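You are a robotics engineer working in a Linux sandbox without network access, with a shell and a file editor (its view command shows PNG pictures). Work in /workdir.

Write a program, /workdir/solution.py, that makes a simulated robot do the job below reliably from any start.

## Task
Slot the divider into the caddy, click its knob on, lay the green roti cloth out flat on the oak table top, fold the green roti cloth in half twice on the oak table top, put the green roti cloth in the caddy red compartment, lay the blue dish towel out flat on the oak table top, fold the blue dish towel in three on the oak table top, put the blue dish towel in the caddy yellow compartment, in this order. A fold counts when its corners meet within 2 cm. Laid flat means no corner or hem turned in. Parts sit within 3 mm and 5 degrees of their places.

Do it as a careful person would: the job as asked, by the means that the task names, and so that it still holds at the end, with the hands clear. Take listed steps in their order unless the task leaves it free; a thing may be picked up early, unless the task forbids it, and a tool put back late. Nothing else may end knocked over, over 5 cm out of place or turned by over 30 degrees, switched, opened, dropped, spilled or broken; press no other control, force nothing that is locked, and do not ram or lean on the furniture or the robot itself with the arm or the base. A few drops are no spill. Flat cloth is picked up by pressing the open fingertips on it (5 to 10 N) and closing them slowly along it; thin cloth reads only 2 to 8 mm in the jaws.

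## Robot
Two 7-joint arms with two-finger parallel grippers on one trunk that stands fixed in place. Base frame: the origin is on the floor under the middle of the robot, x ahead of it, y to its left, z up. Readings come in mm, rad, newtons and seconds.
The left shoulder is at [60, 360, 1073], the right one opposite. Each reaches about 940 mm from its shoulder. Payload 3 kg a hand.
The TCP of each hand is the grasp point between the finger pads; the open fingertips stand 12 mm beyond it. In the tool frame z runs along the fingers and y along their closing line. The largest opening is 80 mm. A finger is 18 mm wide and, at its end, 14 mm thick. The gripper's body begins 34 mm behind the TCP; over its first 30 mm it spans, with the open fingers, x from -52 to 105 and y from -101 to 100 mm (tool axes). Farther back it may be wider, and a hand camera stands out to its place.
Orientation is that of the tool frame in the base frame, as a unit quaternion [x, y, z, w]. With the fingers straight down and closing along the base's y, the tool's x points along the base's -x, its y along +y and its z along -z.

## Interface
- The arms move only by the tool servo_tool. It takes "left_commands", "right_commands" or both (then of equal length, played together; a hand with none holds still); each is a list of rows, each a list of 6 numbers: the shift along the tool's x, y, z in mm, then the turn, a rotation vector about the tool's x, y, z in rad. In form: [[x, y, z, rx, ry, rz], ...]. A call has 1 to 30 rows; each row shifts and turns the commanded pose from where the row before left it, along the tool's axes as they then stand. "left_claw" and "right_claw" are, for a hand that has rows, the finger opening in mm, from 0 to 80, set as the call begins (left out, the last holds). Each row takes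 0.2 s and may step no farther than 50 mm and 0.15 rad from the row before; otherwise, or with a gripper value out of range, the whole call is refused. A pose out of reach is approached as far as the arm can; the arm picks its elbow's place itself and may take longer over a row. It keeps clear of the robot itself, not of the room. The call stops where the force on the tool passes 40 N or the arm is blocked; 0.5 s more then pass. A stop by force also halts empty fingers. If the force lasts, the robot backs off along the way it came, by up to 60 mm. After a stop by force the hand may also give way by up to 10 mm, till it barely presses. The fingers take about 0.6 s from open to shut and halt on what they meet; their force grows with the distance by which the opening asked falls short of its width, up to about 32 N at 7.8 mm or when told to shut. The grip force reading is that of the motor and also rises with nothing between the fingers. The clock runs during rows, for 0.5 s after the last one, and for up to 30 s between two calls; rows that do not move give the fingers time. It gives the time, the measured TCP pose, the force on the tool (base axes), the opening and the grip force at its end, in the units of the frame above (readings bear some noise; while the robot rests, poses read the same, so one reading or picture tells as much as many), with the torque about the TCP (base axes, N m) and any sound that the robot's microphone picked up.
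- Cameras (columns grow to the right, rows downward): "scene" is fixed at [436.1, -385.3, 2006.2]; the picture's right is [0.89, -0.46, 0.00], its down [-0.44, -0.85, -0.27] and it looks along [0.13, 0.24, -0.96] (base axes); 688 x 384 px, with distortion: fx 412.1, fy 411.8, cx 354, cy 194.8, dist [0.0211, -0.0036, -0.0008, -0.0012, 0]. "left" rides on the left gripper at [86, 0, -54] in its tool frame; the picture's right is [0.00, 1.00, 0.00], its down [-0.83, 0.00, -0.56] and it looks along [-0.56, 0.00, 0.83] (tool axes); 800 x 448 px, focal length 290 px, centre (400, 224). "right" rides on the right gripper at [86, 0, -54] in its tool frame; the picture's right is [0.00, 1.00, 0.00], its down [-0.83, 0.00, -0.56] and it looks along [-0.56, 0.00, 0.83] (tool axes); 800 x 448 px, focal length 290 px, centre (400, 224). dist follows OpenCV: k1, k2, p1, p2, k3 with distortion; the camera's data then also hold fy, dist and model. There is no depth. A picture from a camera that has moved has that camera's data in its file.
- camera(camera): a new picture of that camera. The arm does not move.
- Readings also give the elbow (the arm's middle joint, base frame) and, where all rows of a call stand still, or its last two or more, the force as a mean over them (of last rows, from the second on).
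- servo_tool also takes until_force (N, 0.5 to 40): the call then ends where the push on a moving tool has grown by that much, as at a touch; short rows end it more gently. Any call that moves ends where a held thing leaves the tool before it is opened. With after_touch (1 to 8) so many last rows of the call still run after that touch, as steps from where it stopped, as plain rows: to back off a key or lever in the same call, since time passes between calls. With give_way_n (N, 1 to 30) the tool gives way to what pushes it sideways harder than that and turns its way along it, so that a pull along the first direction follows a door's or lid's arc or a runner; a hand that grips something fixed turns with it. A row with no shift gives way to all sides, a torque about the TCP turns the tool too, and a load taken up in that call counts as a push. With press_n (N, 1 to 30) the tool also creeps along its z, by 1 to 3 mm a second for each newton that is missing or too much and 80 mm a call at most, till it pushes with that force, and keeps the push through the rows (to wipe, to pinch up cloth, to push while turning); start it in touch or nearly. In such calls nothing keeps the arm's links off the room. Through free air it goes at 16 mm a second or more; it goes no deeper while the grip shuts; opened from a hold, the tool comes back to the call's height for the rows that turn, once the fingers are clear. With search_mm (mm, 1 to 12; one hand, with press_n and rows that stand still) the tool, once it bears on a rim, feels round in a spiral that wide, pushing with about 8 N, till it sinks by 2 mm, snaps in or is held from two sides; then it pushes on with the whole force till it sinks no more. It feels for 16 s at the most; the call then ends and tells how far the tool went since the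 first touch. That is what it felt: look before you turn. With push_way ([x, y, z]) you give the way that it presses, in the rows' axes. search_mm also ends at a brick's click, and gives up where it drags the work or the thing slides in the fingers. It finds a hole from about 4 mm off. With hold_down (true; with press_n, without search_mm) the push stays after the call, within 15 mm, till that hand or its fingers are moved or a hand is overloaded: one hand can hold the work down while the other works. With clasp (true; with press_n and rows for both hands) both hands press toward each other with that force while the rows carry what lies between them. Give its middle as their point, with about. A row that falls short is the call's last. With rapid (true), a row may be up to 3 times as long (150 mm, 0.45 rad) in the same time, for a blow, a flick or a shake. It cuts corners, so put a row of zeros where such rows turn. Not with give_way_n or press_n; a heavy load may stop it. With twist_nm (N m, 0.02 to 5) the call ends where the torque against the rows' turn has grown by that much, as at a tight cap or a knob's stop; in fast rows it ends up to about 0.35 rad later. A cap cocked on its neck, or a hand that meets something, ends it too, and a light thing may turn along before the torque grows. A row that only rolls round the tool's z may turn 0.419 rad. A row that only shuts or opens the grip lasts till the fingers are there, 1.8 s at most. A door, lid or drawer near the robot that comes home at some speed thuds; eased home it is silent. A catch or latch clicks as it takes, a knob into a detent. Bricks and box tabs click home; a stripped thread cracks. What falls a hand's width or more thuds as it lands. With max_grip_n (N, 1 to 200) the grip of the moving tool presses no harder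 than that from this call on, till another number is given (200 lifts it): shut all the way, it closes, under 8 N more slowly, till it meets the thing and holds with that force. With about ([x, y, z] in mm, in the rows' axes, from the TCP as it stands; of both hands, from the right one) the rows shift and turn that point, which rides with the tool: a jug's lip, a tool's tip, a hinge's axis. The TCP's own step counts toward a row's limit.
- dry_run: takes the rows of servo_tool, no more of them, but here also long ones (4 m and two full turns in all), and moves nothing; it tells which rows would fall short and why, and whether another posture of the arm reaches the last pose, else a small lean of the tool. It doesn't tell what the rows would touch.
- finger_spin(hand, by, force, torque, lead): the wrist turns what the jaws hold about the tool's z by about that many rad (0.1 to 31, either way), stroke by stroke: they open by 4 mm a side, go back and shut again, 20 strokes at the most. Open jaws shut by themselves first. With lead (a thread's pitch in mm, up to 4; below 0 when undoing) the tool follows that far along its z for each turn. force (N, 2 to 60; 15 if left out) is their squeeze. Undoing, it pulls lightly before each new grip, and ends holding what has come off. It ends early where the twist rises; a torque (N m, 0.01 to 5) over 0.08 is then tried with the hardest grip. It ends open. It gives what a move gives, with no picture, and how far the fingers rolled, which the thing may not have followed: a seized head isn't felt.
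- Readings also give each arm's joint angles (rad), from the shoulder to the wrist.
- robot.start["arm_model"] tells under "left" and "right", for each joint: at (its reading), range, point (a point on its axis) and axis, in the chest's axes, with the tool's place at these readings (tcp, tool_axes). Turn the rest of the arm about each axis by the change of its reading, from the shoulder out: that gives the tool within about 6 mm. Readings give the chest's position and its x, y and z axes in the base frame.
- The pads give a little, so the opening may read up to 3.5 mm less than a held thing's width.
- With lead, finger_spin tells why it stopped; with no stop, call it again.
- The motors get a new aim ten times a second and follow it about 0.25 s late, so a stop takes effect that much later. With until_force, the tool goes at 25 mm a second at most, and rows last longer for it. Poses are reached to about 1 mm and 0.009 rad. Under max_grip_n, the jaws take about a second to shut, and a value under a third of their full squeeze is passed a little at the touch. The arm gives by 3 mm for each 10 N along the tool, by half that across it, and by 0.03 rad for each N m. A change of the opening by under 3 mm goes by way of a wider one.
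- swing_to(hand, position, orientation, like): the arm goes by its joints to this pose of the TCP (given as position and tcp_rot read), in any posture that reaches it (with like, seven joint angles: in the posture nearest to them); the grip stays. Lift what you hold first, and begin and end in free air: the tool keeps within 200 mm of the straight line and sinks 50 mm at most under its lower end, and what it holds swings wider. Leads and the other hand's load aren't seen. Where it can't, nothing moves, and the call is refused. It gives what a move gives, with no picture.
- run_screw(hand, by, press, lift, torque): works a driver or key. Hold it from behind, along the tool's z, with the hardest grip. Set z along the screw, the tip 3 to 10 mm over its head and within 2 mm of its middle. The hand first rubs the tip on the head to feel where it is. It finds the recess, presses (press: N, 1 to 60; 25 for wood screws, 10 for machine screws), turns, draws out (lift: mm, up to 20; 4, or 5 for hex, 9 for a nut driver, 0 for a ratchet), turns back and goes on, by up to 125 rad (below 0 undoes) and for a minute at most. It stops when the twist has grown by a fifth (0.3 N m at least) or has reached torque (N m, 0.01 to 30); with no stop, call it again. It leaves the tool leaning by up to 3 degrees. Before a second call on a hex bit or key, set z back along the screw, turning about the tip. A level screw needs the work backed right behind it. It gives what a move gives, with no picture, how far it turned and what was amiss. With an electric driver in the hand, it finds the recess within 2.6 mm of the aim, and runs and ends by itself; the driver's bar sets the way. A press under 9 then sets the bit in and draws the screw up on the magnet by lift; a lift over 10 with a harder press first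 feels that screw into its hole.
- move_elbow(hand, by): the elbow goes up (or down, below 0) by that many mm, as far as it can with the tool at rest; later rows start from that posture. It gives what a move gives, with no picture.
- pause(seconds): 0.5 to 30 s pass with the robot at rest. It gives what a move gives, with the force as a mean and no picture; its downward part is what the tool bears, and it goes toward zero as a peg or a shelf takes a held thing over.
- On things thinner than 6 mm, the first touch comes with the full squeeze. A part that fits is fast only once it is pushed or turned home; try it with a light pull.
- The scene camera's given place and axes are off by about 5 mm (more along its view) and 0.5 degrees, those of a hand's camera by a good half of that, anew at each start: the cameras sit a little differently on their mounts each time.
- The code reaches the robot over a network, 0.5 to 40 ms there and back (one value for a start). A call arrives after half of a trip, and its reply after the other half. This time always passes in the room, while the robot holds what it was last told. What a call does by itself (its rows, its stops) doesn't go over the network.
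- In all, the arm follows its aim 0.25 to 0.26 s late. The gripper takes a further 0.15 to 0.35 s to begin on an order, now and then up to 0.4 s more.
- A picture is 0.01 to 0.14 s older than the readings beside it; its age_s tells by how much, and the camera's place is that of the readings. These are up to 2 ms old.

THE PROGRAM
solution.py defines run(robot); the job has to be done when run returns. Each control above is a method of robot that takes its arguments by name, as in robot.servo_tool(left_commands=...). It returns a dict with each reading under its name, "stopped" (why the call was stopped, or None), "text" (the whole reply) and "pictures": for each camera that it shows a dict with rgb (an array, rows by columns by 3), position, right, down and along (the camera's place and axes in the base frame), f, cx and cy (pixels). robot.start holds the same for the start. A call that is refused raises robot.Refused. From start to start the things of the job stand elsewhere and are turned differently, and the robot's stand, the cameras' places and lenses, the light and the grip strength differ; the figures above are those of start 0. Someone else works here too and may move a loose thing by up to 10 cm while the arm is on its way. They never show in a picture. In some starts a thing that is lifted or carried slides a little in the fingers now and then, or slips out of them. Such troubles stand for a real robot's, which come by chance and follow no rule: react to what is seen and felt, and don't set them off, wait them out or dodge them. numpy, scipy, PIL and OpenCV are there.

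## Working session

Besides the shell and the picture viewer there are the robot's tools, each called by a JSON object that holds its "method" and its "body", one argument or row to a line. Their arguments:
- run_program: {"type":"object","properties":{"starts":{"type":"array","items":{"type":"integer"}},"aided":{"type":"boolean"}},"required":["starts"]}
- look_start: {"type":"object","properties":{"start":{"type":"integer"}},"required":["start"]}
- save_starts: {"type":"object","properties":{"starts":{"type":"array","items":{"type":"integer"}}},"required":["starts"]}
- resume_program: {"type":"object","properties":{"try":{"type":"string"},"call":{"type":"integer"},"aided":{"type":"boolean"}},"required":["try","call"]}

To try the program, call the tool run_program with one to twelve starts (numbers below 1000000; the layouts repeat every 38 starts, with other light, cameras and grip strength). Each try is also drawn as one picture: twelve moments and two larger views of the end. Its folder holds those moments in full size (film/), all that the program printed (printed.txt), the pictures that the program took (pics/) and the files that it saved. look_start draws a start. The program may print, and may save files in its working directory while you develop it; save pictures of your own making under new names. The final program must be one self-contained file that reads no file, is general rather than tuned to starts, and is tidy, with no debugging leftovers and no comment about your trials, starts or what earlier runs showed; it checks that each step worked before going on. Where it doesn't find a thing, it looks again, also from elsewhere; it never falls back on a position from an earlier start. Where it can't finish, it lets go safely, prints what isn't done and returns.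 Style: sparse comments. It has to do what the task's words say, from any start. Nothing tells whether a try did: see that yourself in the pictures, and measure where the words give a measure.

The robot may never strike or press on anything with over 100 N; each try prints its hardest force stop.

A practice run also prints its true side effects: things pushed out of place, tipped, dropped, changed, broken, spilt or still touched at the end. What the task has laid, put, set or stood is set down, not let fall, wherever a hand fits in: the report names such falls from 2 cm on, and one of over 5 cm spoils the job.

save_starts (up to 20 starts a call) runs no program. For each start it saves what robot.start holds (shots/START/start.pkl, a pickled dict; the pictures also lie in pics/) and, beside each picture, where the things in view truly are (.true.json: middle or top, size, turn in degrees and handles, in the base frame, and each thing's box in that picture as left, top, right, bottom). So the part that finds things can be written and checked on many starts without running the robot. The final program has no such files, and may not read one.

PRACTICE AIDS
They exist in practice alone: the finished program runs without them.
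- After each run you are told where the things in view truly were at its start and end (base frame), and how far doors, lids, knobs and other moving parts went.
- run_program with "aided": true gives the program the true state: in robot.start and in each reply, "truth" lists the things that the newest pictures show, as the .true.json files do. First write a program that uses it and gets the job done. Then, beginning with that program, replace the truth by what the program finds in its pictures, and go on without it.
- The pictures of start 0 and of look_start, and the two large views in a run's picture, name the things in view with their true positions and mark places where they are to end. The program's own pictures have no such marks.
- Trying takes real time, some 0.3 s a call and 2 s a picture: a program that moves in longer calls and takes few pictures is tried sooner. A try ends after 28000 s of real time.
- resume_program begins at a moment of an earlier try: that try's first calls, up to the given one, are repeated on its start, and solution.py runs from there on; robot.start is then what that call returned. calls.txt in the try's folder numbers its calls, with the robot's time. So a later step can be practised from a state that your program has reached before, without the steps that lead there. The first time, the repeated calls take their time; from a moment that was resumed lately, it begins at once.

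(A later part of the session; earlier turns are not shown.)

{"method": "run_program", "body": {
  "starts": [191,196,202,205,207,210,213,217]
}}

```text
start 191: the program ran to its end; ended at 841 s after 450 calls; force stops 1, the hardest at 40 N; side effects: none; picture: runs/043_start191/film.png
truly, at the start (base frame, mm): caddy divider middle [833.0, -292.0, 767.0], turned -5.0 degrees; divider knob middle [762.0, 2.0, 742.0], turned 131.0 degrees; green roti cloth middle [528.0, 319.0, 747.0]; oak table top top [680.0, -50.0, 730.0], turned -90.0 degrees; caddy red compartment top [530.0, -467.0, 736.0], turned -90.0 degrees; blue dish towel middle [829.0, 236.0, 747.0]; caddy yellow compartment top [530.0, -280.0, 736.0], turned -90.0 degrees; linen caddy middle [530.0, -378.0, 755.0], turned -90.0 degrees; divider holder middle [833.0, -292.0, 741.0], turned -95.0 degrees
truly, at the end (base frame, mm): caddy divider middle [523.0, -368.0, 767.0], turned -73.0 degrees; divider knob middle [551.0, -397.0, 748.0], turned -23.0 degrees; green roti cloth middle [588.0, 93.0, 733.0]; oak table top top [680.0, -50.0, 730.0], turned -90.0 degrees; caddy red compartment top [529.0, -468.0, 736.0], turned -90.0 degrees; blue dish towel middle [697.0, 416.0, 739.0]; caddy yellow compartment top [529.0, -281.0, 736.0], turned -90.0 degrees; linen caddy middle [529.0, -378.0, 755.0], turned -90.0 degrees; chilli cup middle [540.0, 625.0, 753.0], turned -90.0 degrees; turmeric cup middle [625.0, 625.0, 753.0], turned -90.0 degrees; saffron cup middle [710.0, 625.0, 753.0], turned -90.0 degrees; divider holder middle [834.0, -292.0, 741.0], turned -95.0 degrees
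RETRY RETRY AGAIN RIGID it is not standing anywhere in sight RETRY RETRY RETRY RETRY RETRY RETRY RETRY RETRY RETRY RETRY AGAIN RIGID it is not standing anywhere in sight onel onel | 23 next | 44 hem | 68 hem | 84 d13 g14 s7 stroke | 77 d7 g6 s23 hem | 81 d5 g4 s9 w 2.2 1.7 (9 6 L281 o-23,-13 s-6) [ 294 147 291 143 d6 ] LIFT w 3.3 3.3 [ 145 146 151 146 d2 ] t455
onel relax | 28 next | 39 skew | 37 next | 58 hem | 80 d13 g17 s32 hem relax | 84 d16 g21 s1 stroke | 75 d10 g13 s28 hem | 82 d19 g21 s5 stroke | 74 d13 g17 s33 hem | 79 d15 g21 s18 stroke | 72 d14 g17 s40 hem | 79 d24 g27 s8 stroke T: it would not lie flat t840

start 196: the program crashed; ended at 694 s after 341 calls; force stops 2, the hardest at 45 N; side effects: none; picture: runs/043_start196/film.png
truly, at the start (base frame, mm): caddy divider middle [795.0, -190.0, 767.0], turned 19.0 degrees; divider knob middle [576.0, -91.0, 742.0], turned 66.0 degrees; green roti cloth middle [467.0, 361.0, 747.0]; oak table top top [680.0, -50.0, 730.0], turned -90.0 degrees; caddy red compartment top [530.0, -467.0, 736.0], turned -90.0 degrees; blue dish towel middle [790.0, 174.0, 751.0]; caddy yellow compartment top [530.0, -280.0, 736.0], turned -90.0 degrees; linen caddy middle [530.0, -378.0, 755.0], turned -90.0 degrees; divider holder middle [795.0, -190.0, 741.0], turned -71.0 degrees
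truly, at the end (base frame, mm): caddy divider middle [531.0, -369.0, 767.0], turned -90.0 degrees; divider knob middle [531.0, -369.0, 799.0], turned 45.0 degrees; green roti cloth middle [520.0, 19.0, 734.0]; oak table top top [680.0, -50.0, 730.0], turned -90.0 degrees; caddy red compartment top [530.0, -467.0, 736.0], turned -90.0 degrees; blue dish towel middle [710.0, 438.0, 742.0]; caddy yellow compartment top [530.0, -280.0, 736.0], turned -90.0 degrees; linen caddy middle [530.0, -378.0, 755.0], turned -90.0 degrees; divider holder middle [796.0, -190.0, 741.0], turned -71.0 degrees
onel onel | 27 next | 58 hem | 79 d31 g34 s16 stroke | 72 d13 g17 s42 TROUBLE a pose was out of reach | 72 d13 g17 s43 hem | 79 d28 g33 s18 stroke | 74 d17 g18 s31 hem | 80 d24 g25 s12 stroke | 71 d16 g20 s44 hem | 81 d27 g31 s6 stroke | 73 d11 g16 s36 hem | 79 d30 g36 s14 stroke T: it would not lie flat t486
onel | 22 onel | 26 next | 65 hem | 83 d5 g4 s4 w 1.9 2.0 (16 2 L255 o-12,-16 s-14) [ 289 143 294 146 d11 ] LIFT w 8.4 10.3 w 4.0 3.5 [ 151 169 151 147 d20 ] BAD Traceback (most recent call last):
  File "<frozen runpy>", line 203, in _run_module_as_main
  File "<frozen runpy>", line 88, in _run_code
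  File "solution.py", line 1699, in run
    if n == 1 and ORDER.index(sid) % 2:
                  ~~~~~~~~~~~^^^^^
ValueError: 19 is not in list

start 202: the program ran to its end; ended at 631 s after 311 calls; force stops 0; side effects: none; picture: runs/043_start202/film.png
truly, at the start (base frame, mm): caddy divider middle [787.0, -269.0, 767.0], turned -2.0 degrees; divider knob middle [693.0, 32.0, 742.0], turned 45.0 degrees; green roti cloth middle [464.0, 338.0, 747.0]; oak table top top [680.0, 0.0, 730.0], turned -90.0 degrees; caddy red compartment top [530.0, -417.0, 736.0], turned -90.0 degrees; blue dish towel middle [750.0, 289.0, 747.0]; caddy yellow compartment top [530.0, -230.0, 736.0], turned -90.0 degrees; linen caddy middle [530.0, -328.0, 755.0], turned -90.0 degrees; divider holder middle [787.0, -269.0, 741.0], turned -92.0 degrees
truly, at the end (base frame, mm): caddy divider middle [529.0, -322.0, 767.0], turned -90.0 degrees; divider knob middle [529.0, -322.0, 799.0], turned 13.0 degrees; green roti cloth middle [525.0, 58.0, 734.0]; oak table top top [680.0, 0.0, 730.0], turned -90.0 degrees; caddy red compartment top [530.0, -419.0, 736.0], turned -90.0 degrees; blue dish towel middle [659.0, 474.0, 740.0]; caddy yellow compartment top [530.0, -232.0, 736.0], turned -90.0 degrees; linen caddy middle [530.0, -330.0, 755.0], turned -90.0 degrees; divider holder middle [787.0, -269.0, 741.0], turned -93.0 degrees
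onel onel | 26 skew | 25 MISS next | 24 next | 47 next | 69 hem | 81 d7 g6 s8 w 1.9 1.9 (6 6 L292 o-3,-32 s28) [ 295 145 289 144 d5 ] LIFT w 5.6 4.6 w 3.8 [ 162 158 145 150 d21 ] BAD t387
onel relax | 27 next | 59 hem | 82 d3 g1 s12 hem | 72 d10 g9 s66 hem | 82 d3 g3 s8 w 1.9 2.0 (7 4 L292 o-3,-17 s12) [ 294 145 293 146 d7 ] LIFT w 5.0 3.2 [ 154 152 149 147 d11 ] t630

start 205: the program ran to its end; ended at 706 s after 335 calls; force stops 1, the hardest at 40 N; side effects: none; picture: runs/043_start205/film.png
truly, at the start (base frame, mm): caddy divider middle [711.0, -221.0, 767.0], turned 0.0 degrees; divider knob middle [839.0, -25.0, 742.0], turned -12.0 degrees; green roti cloth middle [473.0, 384.0, 748.0]; oak table top top [630.0, 0.0, 730.0], turned -90.0 degrees; caddy red compartment top [480.0, -417.0, 736.0], turned -90.0 degrees; blue dish towel middle [705.0, 340.0, 746.0]; caddy yellow compartment top [480.0, -230.0, 736.0], turned -90.0 degrees; linen caddy middle [480.0, -328.0, 755.0], turned -90.0 degrees; divider holder middle [711.0, -221.0, 741.0], turned -90.0 degrees
truly, at the end (base frame, mm): caddy divider middle [480.0, -320.0, 767.0], turned -90.0 degrees; divider knob middle [864.0, 70.0, 742.0], turned -15.0 degrees; green roti cloth middle [526.0, 62.0, 735.0]; oak table top top [630.0, 0.0, 730.0], turned -90.0 degrees; caddy red compartment top [479.0, -418.0, 736.0], turned -90.0 degrees; blue dish towel middle [700.0, 458.0, 742.0]; caddy yellow compartment top [479.0, -231.0, 736.0], turned -90.0 degrees; linen caddy middle [479.0, -328.0, 755.0], turned -90.0 degrees; divider holder middle [711.0, -221.0, 741.0], turned -90.0 degrees
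AGAIN AGAIN AGAIN AGAIN RIGID it would not click on onel relax onel | 27 skew | 62 hem | 81 d25 g22 s12 hem | 82 d17 g16 s5 stroke | 74 d13 g17 s33 hem | 82 d18 g25 s6 stroke | 74 d13 g15 s32 next | 65 onel | 34 next | 65 hem | 76 d32 g43 s19 hem | 76 d13 g15 s28 hem relax w 2.3 1.8 (13 4 L273 o15,-13 s7) [ 295 145 294 149 d10 ] LIFT w 5.8 3.6 w 3.3 [ 156 148 149 147 d9 ] t705

start 207: the program crashed; ended at 607 s after 300 calls; force stops 0; side effects: none; picture: runs/043_start207/film.png
truly, at the start (base frame, mm): caddy divider middle [786.0, -174.0, 767.0], turned 3.0 degrees; divider knob middle [615.0, -4.0, 742.0], turned -2.0 degrees; green roti cloth middle [463.0, 393.0, 747.0]; oak table top top [680.0, 50.0, 730.0], turned -90.0 degrees; caddy red compartment top [530.0, -367.0, 736.0], turned -90.0 degrees; blue dish towel middle [723.0, 280.0, 748.0]; caddy yellow compartment top [530.0, -180.0, 736.0], turned -90.0 degrees; linen caddy middle [530.0, -278.0, 755.0], turned -90.0 degrees; divider holder middle [786.0, -174.0, 741.0], turned -87.0 degrees; chilli cup middle [540.0, 725.0, 753.0], turned -90.0 degrees; turmeric cup middle [625.0, 725.0, 753.0], turned -90.0 degrees
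truly, at the end (base frame, mm): caddy divider middle [530.0, -270.0, 767.0], turned -90.0 degrees; divider knob middle [530.0, -270.0, 799.0], turned -35.0 degrees; green roti cloth middle [527.0, 111.0, 735.0]; oak table top top [680.0, 50.0, 730.0], turned -90.0 degrees; caddy red compartment top [529.0, -367.0, 736.0], turned -90.0 degrees; blue dish towel middle [637.0, 513.0, 738.0]; caddy yellow compartment top [529.0, -180.0, 736.0], turned -90.0 degrees; linen caddy middle [529.0, -278.0, 755.0], turned -90.0 degrees; divider holder middle [786.0, -174.0, 741.0], turned -87.0 degrees
onel onel | 27 next | 48 hem | 66 hem | 67 hem | 83 d5 g4 s9 w 2.1 1.9 (8 3 L286 o-2,-13 s-2) relax [ 300 144 291 146 d4 ] LIFT w 2.7 2.7 [ 177 156 148 148 d25 ] BAD t340
onel relax | 27 next | 39 hem | 80 d5 g5 s13 hem | 78 d36 g38 s23 hem | 82 d7 g4 s6 w 1.6 1.9 (10 8 L279 o-30,-34 s1) [ 297 149 291 149 d8 ] LIFT w 7.5 3.4 w 3.1 relax [ 151 162 143 153 d10 ] Traceback (most recent call last):
  File "<frozen runpy>", line 203, in _run_module_as_main
  File "<frozen runpy>", line 88, in _run_code
  File "solution.py", line 1699, in run
    if n == 1 and ORDER.index(sid) % 2:
                  ~~~~~~~~~~~^^^^^
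ValueError: 33 is not in list

start 210: the program crashed; ended at 616 s after 307 calls; force stops 0; side effects: none; picture: runs/043_start210/film.png
truly, at the start (base frame, mm): caddy divider middle [853.0, -250.0, 767.0], turned 21.0 degrees; divider knob middle [755.0, -49.0, 742.0], turned -10.0 degrees; green roti cloth middle [513.0, 357.0, 747.0]; oak table top top [680.0, -50.0, 730.0], turned -90.0 degrees; caddy red compartment top [530.0, -467.0, 736.0], turned -90.0 degrees; blue dish towel middle [762.0, 247.0, 747.0]; caddy yellow compartment top [530.0, -280.0, 736.0], turned -90.0 degrees; linen caddy middle [530.0, -378.0, 755.0], turned -90.0 degrees; divider holder middle [853.0, -250.0, 741.0], turned -69.0 degrees
truly, at the end (base frame, mm): caddy divider middle [530.0, -367.0, 767.0], turned -90.0 degrees; divider knob middle [530.0, -367.0, 799.0], turned -34.0 degrees; green roti cloth middle [532.0, 10.0, 734.0]; oak table top top [680.0, -50.0, 730.0], turned -90.0 degrees; caddy red compartment top [530.0, -465.0, 736.0], turned -90.0 degrees; blue dish towel middle [725.0, 408.0, 742.0]; caddy yellow compartment top [530.0, -278.0, 736.0], turned -90.0 degrees; linen caddy middle [530.0, -376.0, 755.0], turned -90.0 degrees; divider holder middle [855.0, -249.0, 741.0], turned -69.0 degrees
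onel onel | 31 MISS hem | 30 next | 56 hem | 82 d9 g5 s9 hem | 84 d5 g6 s2 w 2.1 2.0 (4 6 L287 o-16,-10 s-2) [ 296 144 292 142 d5 ] LIFT w 2.7 6.9 w 3.1 relax [ 159 157 140 148 d14 ] BAD t346
onel | 21 onel | 38 next | 48 hem | 82 d11 g11 s7 stroke | 76 d10 g13 s27 hem | 82 d7 g7 s8 w 2.3 2.2 (8 10 L277 o-12,-19 s9) [ 299 148 295 143 d12 ] LIFT w 3.1 7.9 w 3.2 [ 151 153 148 149 d7 ] Traceback (most recent call last):
  File "<frozen runpy>", line 203, in _run_module_as_main
  File "<frozen runpy>", line 88, in _run_code
  File "solution.py", line 1699, in run
    if n == 1 and ORDER.index(sid) % 2:
                  ~~~~~~~~~~~^^^^^
ValueError: 26 is not in list

start 213: the program crashed; ended at 543 s after 281 calls; force stops 1, the hardest at 40 N; side effects: none; picture: runs/043_start213/film.png
truly, at the start (base frame, mm): caddy divider middle [831.0, -304.0, 767.0], turned -7.0 degrees; divider knob middle [735.0, -22.0, 742.0], turned 3.0 degrees; green roti cloth middle [482.0, 319.0, 745.0]; oak table top top [680.0, -50.0, 730.0], turned -90.0 degrees; caddy red compartment top [530.0, -467.0, 736.0], turned -90.0 degrees; blue dish towel middle [827.0, 196.0, 749.0]; caddy yellow compartment top [530.0, -280.0, 736.0], turned -90.0 degrees; linen caddy middle [530.0, -378.0, 755.0], turned -90.0 degrees; divider holder middle [831.0, -304.0, 741.0], turned -97.0 degrees
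truly, at the end (base frame, mm): caddy divider middle [530.0, -367.0, 767.0], turned -90.0 degrees; divider knob middle [530.0, -367.0, 799.0], turned -24.0 degrees; green roti cloth middle [524.0, 5.0, 735.0]; oak table top top [680.0, -50.0, 730.0], turned -90.0 degrees; caddy red compartment top [530.0, -466.0, 736.0], turned -90.0 degrees; blue dish towel middle [657.0, 415.0, 739.0]; caddy yellow compartment top [529.0, -279.0, 736.0], turned -90.0 degrees; linen caddy middle [530.0, -376.0, 755.0], turned -90.0 degrees; divider holder middle [831.0, -304.0, 741.0], turned -97.0 degrees
onel onel onel MISS | 33 hem | 48 hem | 83 d4 g4 s6 w 2.7 2.3 (7 6 L288 o-11,8 s-18) [ 296 141 292 145 d5 ] LIFT w 6.9 10.0 w 3.3 3.5 [ 165 159 145 145 d17 ] BAD t309
onel relax | 21 next | 38 MISS hem | 37 skew | 59 hem | 82 d4 g7 s5 w 1.9 9.4 (4 9 L270 o8,-13 s31) [ 289 142 292 146 d3 ] LIFT w 2.7 4.9 relax [ 147 150 149 144 d3 ] Traceback (most recent call last):
  File "<frozen runpy>", line 203, in _run_module_as_main
  File "<frozen runpy>", line 88, in _run_code
  File "solution.py", line 1699, in run
    if n == 1 and ORDER.index(sid) % 2:
                  ~~~~~~~~~~~^^^^^
ValueError: 21 is not in list

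start 217: the program ran to its end; ended at 680 s after 334 calls; force stops 0; side effects: none; picture: runs/043_start217/film.png
truly, at the start (base frame, mm): caddy divider middle [768.0, -339.0, 767.0], turned -10.0 degrees; divider knob middle [684.0, -49.0, 742.0], turned -169.0 degrees; green roti cloth middle [471.0, 349.0, 748.0]; oak table top top [680.0, -50.0, 730.0], turned -90.0 degrees; caddy red compartment top [530.0, -467.0, 736.0], turned -90.0 degrees; blue dish towel middle [734.0, 237.0, 750.0]; caddy yellow compartment top [530.0, -280.0, 736.0], turned -90.0 degrees
truly, at the end (base frame, mm): caddy divider middle [530.0, -369.0, 767.0], turned -90.0 degrees; divider knob middle [530.0, -369.0, 799.0], turned 164.0 degrees; green roti cloth middle [595.0, 117.0, 734.0]; oak table top top [680.0, -50.0, 730.0], turned -90.0 degrees; caddy red compartment top [530.0, -467.0, 736.0], turned -90.0 degrees; blue dish towel middle [624.0, 406.0, 739.0]; caddy yellow compartment top [530.0, -280.0, 736.0], turned -90.0 degrees; linen caddy middle [530.0, -378.0, 755.0], turned -90.0 degrees; chilli cup middle [540.0, 625.0, 753.0], turned -90.0 degrees; turmeric cup middle [625.0, 625.0, 753.0], turned -90.0 degrees; saffron cup middle [710.0, 625.0, 753.0], turned -90.0 degrees; divider holder middle [768.0, -339.0, 741.0], turned -100.0 degrees; cumin cup middle [710.0, 705.0, 753.0], turned -90.0 degrees; salt cup middle [625.0, 785.0, 753.0], turned -90.0 degrees
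onel onel | 28 skew | 53 hem | 82 d3 g2 s6 w 1.8 2.1 (9 2 L291 o-8,-8 s13) [ 291 146 290 143 d4 ] LIFT w 3.1 5.1 [ 151 153 151 143 d7 ] t273
onel relax | 22 onel | 30 next | 31 hem | 35 next | 44 next | 37 MISS next | 38 next | 35 onel | 27 next | 64 hem | 66 hem | 78 d8 g7 s22 hem T: it would not lie flat t679
```

```bash
cd /workdir; ls; wc -l dev/p*.py dev/x_*.py
```

```text
__pycache__
dev
lab
pics
runs
shots
solution.py
start0
view
   280 dev/p0_core.py
   103 dev/p1_sheet.py
   198 dev/p1_solid.py
   306 dev/p2_rigid.py
   399 dev/p3_cloth.py
   299 dev/p4_fold.py
    33 dev/p5_main.py
    89 dev/x_base.py
    83 dev/x_dbg.py
     8 dev/x_id.py
    31 dev/x_lab2.py
    52 dev/x_ops.py
   125 dev/x_sheet.py
    14 dev/x_w.py
  2020 total
```

```bash
cd /workdir; cat dev/p0_core.py dev/x_dbg.py dev/p5_main.py dev/x_lab2.py
```

```text
import itertools
import math
from functools import partial

import cv2
import numpy as np
from scipy import ndimage, optimize
from scipy.spatial.transform import Rotation as Rot

HANDS = ('left', 'right')
OTHER = {'left': 'right', 'right': 'left'}
SIDE = {'left': 1, 'right': -1}
UP = np.array([0.0, 0.0, 1.0])
DOWN = np.diag([-1.0, 1.0, -1.0])
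CAMERA_AT = np.array([86.0, 0.0, -54.0])
TIP = 12.0
TOP = 730.0
STRETCH = 708.0


class Trouble(Exception):
    pass


def vec(*a):
    return np.array(a, float)


def at(p, z):
    return vec(p[0], p[1], z)


def norm(v):
    return float(np.linalg.norm(v))


def unit(v):
    return np.asarray(v, float) / (norm(v) + 1e-12)


def heading(v):
    return math.atan2(v[1], v[0])


def way(a):
    return vec(math.cos(a), math.sin(a))


def perp(v):
    return vec(-v[1], v[0])


def wrap(a, period=2 * math.pi):
    return (a + period / 2) % period - period / 2


def turn(axis, angle):
    return Rot.from_rotvec(unit(axis) * angle).as_matrix()


def tool(yaw=0.0, lean=0.0, toward=None):
    """Fingers down, camera looking toward yaw; the fingers then lean to that heading or to `toward`."""
    t = yaw if toward is None else toward
    return turn(vec(math.sin(t), -math.cos(t), 0), lean) @ turn(UP, yaw) @ DOWN


def yaw_of(R):
    M = R @ DOWN
    return math.atan2(M[1, 0] - M[0, 1], M[0, 0] + M[1, 1])


def disc(r):
    return cv2.getStructuringElement(cv2.MORPH_ELLIPSE, (2 * int(r) + 1,) * 2)


def morph(mask, op, r):
    return cv2.morphologyEx(mask.astype(np.uint8), op, disc(r)) > 0


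def blur(img, sigma):
    return cv2.GaussianBlur(img.astype(np.float32), (0, 0), sigma)


class View:
    """A hand camera's picture, with the camera's pose corrected by its mount error."""

    def __init__(self, pic, tcp, width, mount):
        self.rgb = pic['rgb']
        self.f, self.centre = pic['f'], vec(pic['cx'], pic['cy']) - 0.5
        self.told = np.array(pic['position'], float), np.array([pic['right'], pic['down'], pic['along']], float).T
        self.tcp, self.width = tcp, width
        self.remount(mount)

    def remount(self, mount):
        p, A = self.told
        self.origin, self.axes = p + A @ mount[:3], A @ Rot.from_rotvec(mount[3:6]).as_matrix()

    def project(self, P):
        c = (np.asarray(P, float) - self.origin) @ self.axes
        return np.where(c[..., 2:] > 5, self.centre + self.f * c[..., :2] / np.maximum(c[..., 2:], 5), -1e4)

    def ray(self, uv):
        q = (np.asarray(uv, float) - self.centre) / self.f
        return np.concatenate([q, np.ones_like(q[..., :1])], -1) @ self.axes.T

    def hit(self, uv, z):
        d = self.ray(uv)
        return self.origin + d * (z - self.origin[2]) / np.minimum(d[..., 2:], -1e-3)

    def clear(self, uv):
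        """Pixels inside the picture that the fingers do not cover."""
        h, w = self.rgb.shape[:2]
        u, v = uv[..., 0], uv[..., 1]
        side = np.abs(u - self.centre[0])
        free = (v < 290) | (side < 1.35 * self.width - 18) | (side > 1.5 * self.width + 62 + 0.9 * (v - 290))
        return free & (u > 1) & (u < w - 2) & (v > 1) & (v < h - 2)

    def plan(self, lo, hi, z, cell=1.0):
        """The picture laid on the level z: columns run along x from lo, rows along y."""
        X, Y = np.meshgrid(np.arange(lo[0], hi[0], cell), np.arange(lo[1], hi[1], cell))
        uv = self.project(np.dstack([X, Y, np.full_like(X, z)])).astype(np.float32)
        return cv2.remap(self.rgb, uv, None, cv2.INTER_LINEAR), self.clear(uv)


class Arms:
    def __init__(self, robot):
        self.robot = robot
        self.read = robot.start
        self.aim = {h: self.pose(h) for h in HANDS}
        self.mount = {h: np.zeros(6) for h in HANDS}
        chest = np.array(robot.start['chest position'], float)
        self.shoulder = {h: chest + robot.start['arm_model'][h]['point'][0] for h in HANDS}

    def pose(self, h):
        return np.array(self.read[h + '_position'], float), Rot.from_quat(self.read[h + '_tcp_rot']).as_matrix()

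    def width(self, h):
        return self.read[h + '_width']

    def force(self, h):
        return np.array(self.read.get(h + '_mean force', self.read[h + '_ft_force']), float)

    def wrist(self, h, p, R):
        back = p - 207 * R[:, 2]
        out = back - self.shoulder[h]
        return back - 88 * unit(out - R[:, 2] * (out @ R[:, 2]))

    def spare(self, h, p, R):
        """How much reach is left at this pose."""
        d = norm(self.wrist(h, p, R) - self.shoulder[h])
        return min(STRETCH - d, d - 235)

    def roll(self, h, p, R):
        """The last joint's turn away from the middle of its range."""
        return wrap(yaw_of(R) - heading(p - self.shoulder[h]) + SIDE[h] * 0.785)

    def radius(self, h, p):
        return norm(p[:2] - self.shoulder[h][:2])

    def line(self, h, a, b, step=48.0, rows=1):
        (p, R), (q, S) = a, b
        swing = wrap(heading(q - self.shoulder[h]) - heading(p - self.shoulder[h]))
        spin = self.roll(h, q, S) - self.roll(h, p, R) + swing
        leans = [Rot.from_matrix(M @ (turn(UP, yaw_of(M)) @ DOWN).T).as_rotvec() for M in (R, S)]
        n = max(rows, math.ceil(max(norm(q - p) / step, math.hypot(spin, norm(leans[1] - leans[0])) / 0.135)))
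        return [(p + (q - p) * t, Rot.from_rotvec(leans[0] * (1 - t) + leans[1] * t).as_matrix()
                 @ turn(UP, yaw_of(R) + spin * t) @ DOWN) for t in np.arange(1, n + 1) / n]

    def route(self, stops, step=48.0):
        """Row-by-row poses through stops, each a dict of hand: pose; the hands keep pace."""
        now = {h: self.aim[h] for stop in stops for h in stop}
        paths = {h: [] for h in now}
        for stop in filter(None, stops):
            goal = {**now, **stop}
            n = max(len(self.line(h, now[h], goal[h], step)) for h in now)
            for h in now:
                paths[h] += self.line(h, now[h], goal[h], step, n)
            now = goal
        return paths

    def rows(self, h, path):
        out = []
        for (p, R), (q, S) in zip([self.aim[h]] + path, path):
            out.append([float(v) for v in np.r_[R.T @ (q - p), Rot.from_matrix(R.T @ S).as_rotvec()]])
        return out

    def play(self, paths, claw=None, **options):
        """Run the paths; True if they were run to their end."""
        for k in range(0, len(next(iter(paths.values()))), 30):
            args = dict(options)
            for h, path in paths.items():
                args[h + '_commands'] = self.rows(h, path[k:k + 30])
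                opening = claw.get(h) if isinstance(claw, dict) else claw
                if opening is not None and k == 0:
                    args[h + '_claw'] = float(opening)
            self.read = self.robot.servo_tool(**args)
            done = not self.read['stopped'] and 'out of reach' not in self.read['text']
            for h, path in paths.items():
                exact = done and 'press_n' not in options
                p, R = path[k:k + 30][-1]
                q, S = self.pose(h)
                self.aim[h] = (p if exact else q), (R if exact or Rot.from_matrix(R.T @ S).magnitude() < 0.025 else S)
            if not done:
                say(self, 'ended')  #dbg
                return False
        return True

    def move(self, *stops, step=48.0, **options):
        if not self.play(self.route(stops, step), **options):
            raise Trouble(self.read['stopped'] or 'a pose was out of reach')

    def feel(self, stop, newtons, step=10.0):
        """Move toward stop until something pushes back; True if it did."""
        return not self.play(self.route([stop], step), until_force=newtons) and bool(self.read['stopped'])

    def corrected(self, h, pose):
        """The pose to ask for so that the hand, with its present error, gets to this one."""
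        (p, R), (q, S) = self.aim[h], self.pose(h)
        return pose[0] + p - q, R @ S.T @ pose[1]

    def steer(self, h, pose, newtons):
        return self.feel({h: self.corrected(h, pose)}, newtons, 5.0)

    def can(self, *stops):
        paths = self.route(stops, 120.0)
        every = -(-len(next(iter(paths.values()))) // 30)
        args = {h + '_commands': self.rows(h, path[::-every][::-1]) for h, path in paths.items()}
        text = self.robot.dry_run(**args)['text']
        if 'fall short' in text: log('dry', text[:300])  #dbg
        return 'fall short' not in text

    def rise(self, height=125):
        return {h: (at(p, max(TOP + height, p[2])), R) for h, (p, R) in self.aim.items()}

    def shifted(self, hands, by):
        return {h: (self.aim[h][0] + by, self.aim[h][1]) for h in hands}

    def hold(self, hands, rows=1, **options):
        return self.play({h: [self.aim[h]] * rows for h in hands}, **options)

    def stretched(self, h, p, R, most=0.35):
        """The pose, leaning outward as far as the reach calls for."""
        axis = np.cross(p - self.shoulder[h], UP)
        for lean in np.arange(0, most + 0.01, 0.025):
            S = turn(axis, lean) @ R
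            if self.spare(h, p, S) > 6:
                break
        return p, S

    def nearer(self, h, p, R):
        """The pose, drawn toward the middle of the hand's reach as far as need be."""
        home = self.shoulder[h] + vec(500, 0, 0)
        while self.spare(h, p, R) < 12 and norm((home - p)[:2]) > 20:
            p = p + at(10 * unit((home - p)[:2]), 0)
        return p, R

    def untwist(self, h, p, R):
        """Swing to a pose in the plain elbow-up posture."""
        like = [-SIDE[h] * heading(p - self.shoulder[h]), 0.1, 0.0, 2.1, 0.0, 0.95, SIDE[h] * self.roll(h, p, R) - 0.785]
        try:
            self.read = self.robot.swing_to(hand=h, position=p.tolist(), orientation=Rot.from_matrix(R).as_quat().tolist(), like=like)
            self.aim[h] = self.pose(h)
        except self.robot.Refused:
            print('REFUSED', end=' ')  #dbg
            self.play(self.route([{h: (p, R)}]))
        say(self, 'untwist')  #dbg

    def relax(self):
        """Undo a twist that has crept into an upper arm."""
        for h in HANDS:
            if abs(self.read[h + '_joint angles'][2]) > 1.1:
                print('relax', end=' ')  #dbg
                self.untwist(h, *self.aim[h])

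    def look(self, h):
        reply = self.robot.camera(camera=h)
        self.truth = reply.get('truth')  #dbg
        view = View(reply['pictures'][h], self.pose(h), self.width(h), self.mount[h])
        keep(view, h)  #dbg
        return view


import time, pickle  #dbg
LOG = open('log.txt', 'w')  #dbg
COUNT = [0]  #dbg
def log(*a):  #dbg
    print(*[np.round(x, 1).tolist() if isinstance(x, (np.ndarray, float)) else x for x in a], file=LOG, flush=True)  #dbg
def say(arms, tag):  #dbg
    r = arms.read  #dbg
    log(tag, 't', r['clock'], [l for l in r['text'].split('\n') if not l.startswith(('left_', 'right_', 'chest', 'clock')) and 'joints allow' not in l], *[(h[0], r[h + '_position'], r[h + '_ft_force'], r[h + '_width'], np.array(r[h + '_joint angles'])) for h in HANDS])  #dbg
def snap(arms, h, tag):  #dbg
    COUNT[0] += 1  #dbg
    cv2.imwrite('c%03d_%s.png' % (COUNT[0], tag), arms.robot.camera(camera=h)['pictures'][h]['rgb'][:, :, ::-1])  #dbg
def draw(s, tag, marks=(), view=None):  #dbg
    COUNT[0] += 1  #dbg
    im = np.ascontiguousarray(np.clip(s.img[:, :, ::-1] * (190.0 / np.percentile(s.img[s.img[..., 0] > 0][:, 0], 70)), 0, 255).astype(np.uint8))  #dbg
    pt = lambda p: tuple(int(round(v)) for v in p[:2] - s.lo)  #dbg
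    for k0, m in s.hems:  #dbg
        cv2.polylines(im, [np.int32((s.rim - s.lo - 3 * s.inward)[(k0 + np.arange(m)) % len(s.rim)])], False, (0, 255, 255), 1)  #dbg
    for c in s.corners:  #dbg
        cv2.circle(im, pt(c.point), int(2 + 8 * c.square), (0, 0, 255), 1)  #dbg
    for p in marks:  #dbg
        cv2.circle(im, pt(p), 4, (255, 0, 255), -1)  #dbg
    cv2.imwrite('s%03d_%s.png' % (COUNT[0], tag), np.ascontiguousarray(im.transpose(1, 0, 2)[::-1, ::-1]))  #dbg
    if getattr(s, 'dump', None):  #dbg
        pickle.dump(s.dump, open('v%03d.pkl' % COUNT[0], 'wb'))  #dbg
def dump(a, h, tag):  #dbg
    COUNT[0] += 1  #dbg
    v = a.look(h)  #dbg
    cv2.imwrite('c%03d_%s.png' % (COUNT[0], tag), v.rgb[:, :, ::-1])  #dbg
    pickle.dump({k: x for k, x in v.__dict__.items() if k != 'rgb'}, open('c%03d_%s.pkl' % (COUNT[0], tag), 'wb'))  #dbg
LOOKS = [0]  #dbg
def keep(view, h):  #dbg
    LOOKS[0] += 1  #dbg
    log('look', LOOKS[0], h)  #dbg
    pickle.dump({k: x for k, x in view.__dict__.items() if k != 'rgb'}, open('k%03d_%s.pkl' % (LOOKS[0], h), 'wb'))  #dbg
def truth(a, tag, pose):  #dbg
    for t in getattr(a, 'truth', None) or []:  #dbg
        if t['name'] in ('caddy divider', 'divider knob', 'linen caddy', 'divider holder'): log('   true', tag, t['name'], t['centre'], t['yaw'], t['tilt'], t['foot_top_z'])  #dbg
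    if pose: log('   mine', tag, pose[0], yaw_of(pose[1] @ DOWN) * 57.3)  #dbg
def wide_spy(F, tag):  #dbg
    a = F.arms  #dbg
    for h in HANDS:  #dbg
        v = a.look(h); COUNT[0] += 1; p, R = a.pose(h)  #dbg
        X, Y = np.meshgrid(np.arange(-140, 140, 0.5), np.arange(40, -60, -0.5))  #dbg
        P = at(p, TOP + 2) + X[..., None] * unit(at(R[:, 1], 0)) + Y[..., None] * unit(at(R[:, 0], 0))  #dbg
        im = cv2.remap(v.rgb, v.project(P).astype(np.float32), None, cv2.INTER_LINEAR)[:, :, ::-1]  #dbg
        im = np.clip(im * (210 / np.percentile(im, 98)), 0, 255).astype(np.uint8)  #dbg
        for x in range(-130, 131, 10): cv2.line(im, (int((x + 140) * 2), 15), (int((x + 140) * 2), 25 if x % 50 else 40), (0, 0, 255), 1)  #dbg
        cv2.imwrite('w%03d_%s_%s.png' % (COUNT[0], tag, h[0]), im)  #dbg
def closeups(F, q, tag, outs=None):  #dbg
    a = F.arms  #dbg
    if not CLOSE or tag in ('in', 'half'): return  #dbg
    ks = [np.argmin(q @ sum(outs))] if tag == 'quarter' else [0, 3] if 0 else []  #dbg
    for k in ks:  #dbg
        d = unit(unit(q[(k + 1) % 4] - q[k]) + unit(q[k - 1] - q[k]))  #dbg
        pose = a.stretched('left', over(q[k] + 5 * d, 26), tool(heading(d)))  #dbg
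        up = {'left': (pose[0] + 70 * UP, pose[1])}  #dbg
        if abs(a.roll('left', *pose)) < 2.7 and a.can(up, {'left': pose}):  #dbg
            a.move(a.rise(90), up, {'left': pose}, claw=80)  #dbg
            COUNT[0] += 1; v = a.look('left')  #dbg
            im = np.ascontiguousarray(v.rgb[:, :, ::-1]); im = np.clip(im * (210 / np.percentile(im, 98)), 0, 255).astype(np.uint8)  #dbg
            ring = np.int32(v.project(np.array([at(q[k] + 20 * way(t), TOP + 2) for t in np.arange(0, 6.28, 0.15)])))  #dbg
            for u in ring: cv2.circle(im, tuple(map(int, u)), 0, (0, 0, 255), 1)  #dbg
            cv2.imwrite('c%03d_%s.png' % (COUNT[0], tag), im[::-1, ::-1])  #dbg
CLOSE = True  #dbg
def spy(F, tag):  #dbg
    for h in HANDS:  #dbg
        COUNT[0] += 1; im = F.arms.look(h).rgb[::-1, ::-1, ::-1]  #dbg
        cv2.imwrite('p%03d_%s_%s.png' % (COUNT[0], tag, h[0]), np.clip(im * (210 / np.percentile(im, 98)), 0, 255).astype(np.uint8))  #dbg
def watch(F, h, down):  #dbg
    a = F.arms  #dbg
    for part in (down[:2], down[2:4], down[4:]):  #dbg
        a.move(*[{h: pose} for pose in part], step=22)  #dbg
        COUNT[0] += 1; im = a.look(h).rgb[::-1, ::-1, ::-1]  #dbg
        cv2.imwrite('q%03d_stow.png' % COUNT[0], np.clip(im * (210 / np.percentile(im, 98)), 0, 255).astype(np.uint8))  #dbg
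def peep(a, h):  #dbg
    COUNT[0] += 1; im = a.look(h).rgb[::-1, ::-1, ::-1]  #dbg
    cv2.imwrite('q%03d_stow.png' % COUNT[0], np.clip(im * (210 / np.percentile(im, 98)), 0, 255).astype(np.uint8))  #dbg
def jaws(F, hands):  #dbg
    for h in hands:  #dbg
        COUNT[0] += 1; im = F.arms.look(h).rgb[::-1, ::-1, ::-1]  #dbg
        cv2.imwrite('j%03d_jaws_%s.png' % (COUNT[0], h[0]), np.clip(im * (210 / np.percentile(im, 98)), 0, 255).astype(np.uint8)[:280, 290:510])  #dbg


STEPS = ('slot the divider', 'click the knob on',
         'lay the roti cloth flat', 'fold the roti cloth', 'put the roti cloth into the red compartment',
         'lay the towel flat', 'fold the towel', 'put the towel into the yellow compartment')


def withdraw(arms):
    """Set down whatever is held, and take the hands up and away."""
    for h in HANDS:
        if GENTLY + 0.2 < arms.width(h) < 30:
            arms.play(arms.route([{h: (over(arms.aim[h][0], 12), arms.aim[h][1])}], 10), until_force=4)
            arms.hold([h], 3, claw=50)
    arms.play(arms.route([arms.rise(200)]))


def run(robot):
    arms = Arms(robot)
    bench, cloths, fitted = Bench(arms), [], 0
    try:
        bench.survey()
        for fit in (bench.slot_divider, bench.click_knob):
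            fit()
            fitted += 1
        print('rigid t%d' % arms.read['clock'], end=' ')  #dbg
        roti, towel = cloths = Roti(bench), Towel(bench)
        roti.trawl_across(roti.survey())
        towel.set_aside()
        roti.put_away(heap=False)
        towel.put_away(heap=True)
    except (Trouble, robot.Refused) as reason:
        print(f'Not done ({reason}):', '; '.join(STEPS[fitted + sum(cloth.done for cloth in cloths):]))
    withdraw(arms)


def run(robot):
    arms = Arms(robot)
    bench, sid = Bench(arms), start_id(robot)
    bench.survey()
    for fit in (bench.slot_divider, bench.click_knob):
        try:
            fit()
        except Trouble as e:
            print('RIGID', e, end=' ')
    roti, towel = Roti(bench), Towel(bench)
    roti.trawl_across(roti.survey())
    towel.set_aside()
    for n in range(4):
        method = (ORDER.index(sid) + n) % 3 if sid in ORDER else 0
        try:
            if n:
                roti.trawl_across(roti.survey(), 0, True)
            q = roti.halve(roti.flatten(False))
            print('FLIP' if method == 2 else 'LIFT', end=' ')
            q = roti.flip(q) if method == 2 else roti.quarter(q)
            if n == 1 and ORDER.index(sid) % 2:
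                roti.put_in(q)
        except Trouble as e:
            print('T:', e, end=' ')
            roti.recover()
        print('t%d' % arms.read['clock'])
        if arms.read['clock'] > 600:
            break
ORDER = [s % 38 for s in (191, 196, 202, 205, 207, 210, 213, 217)]
```

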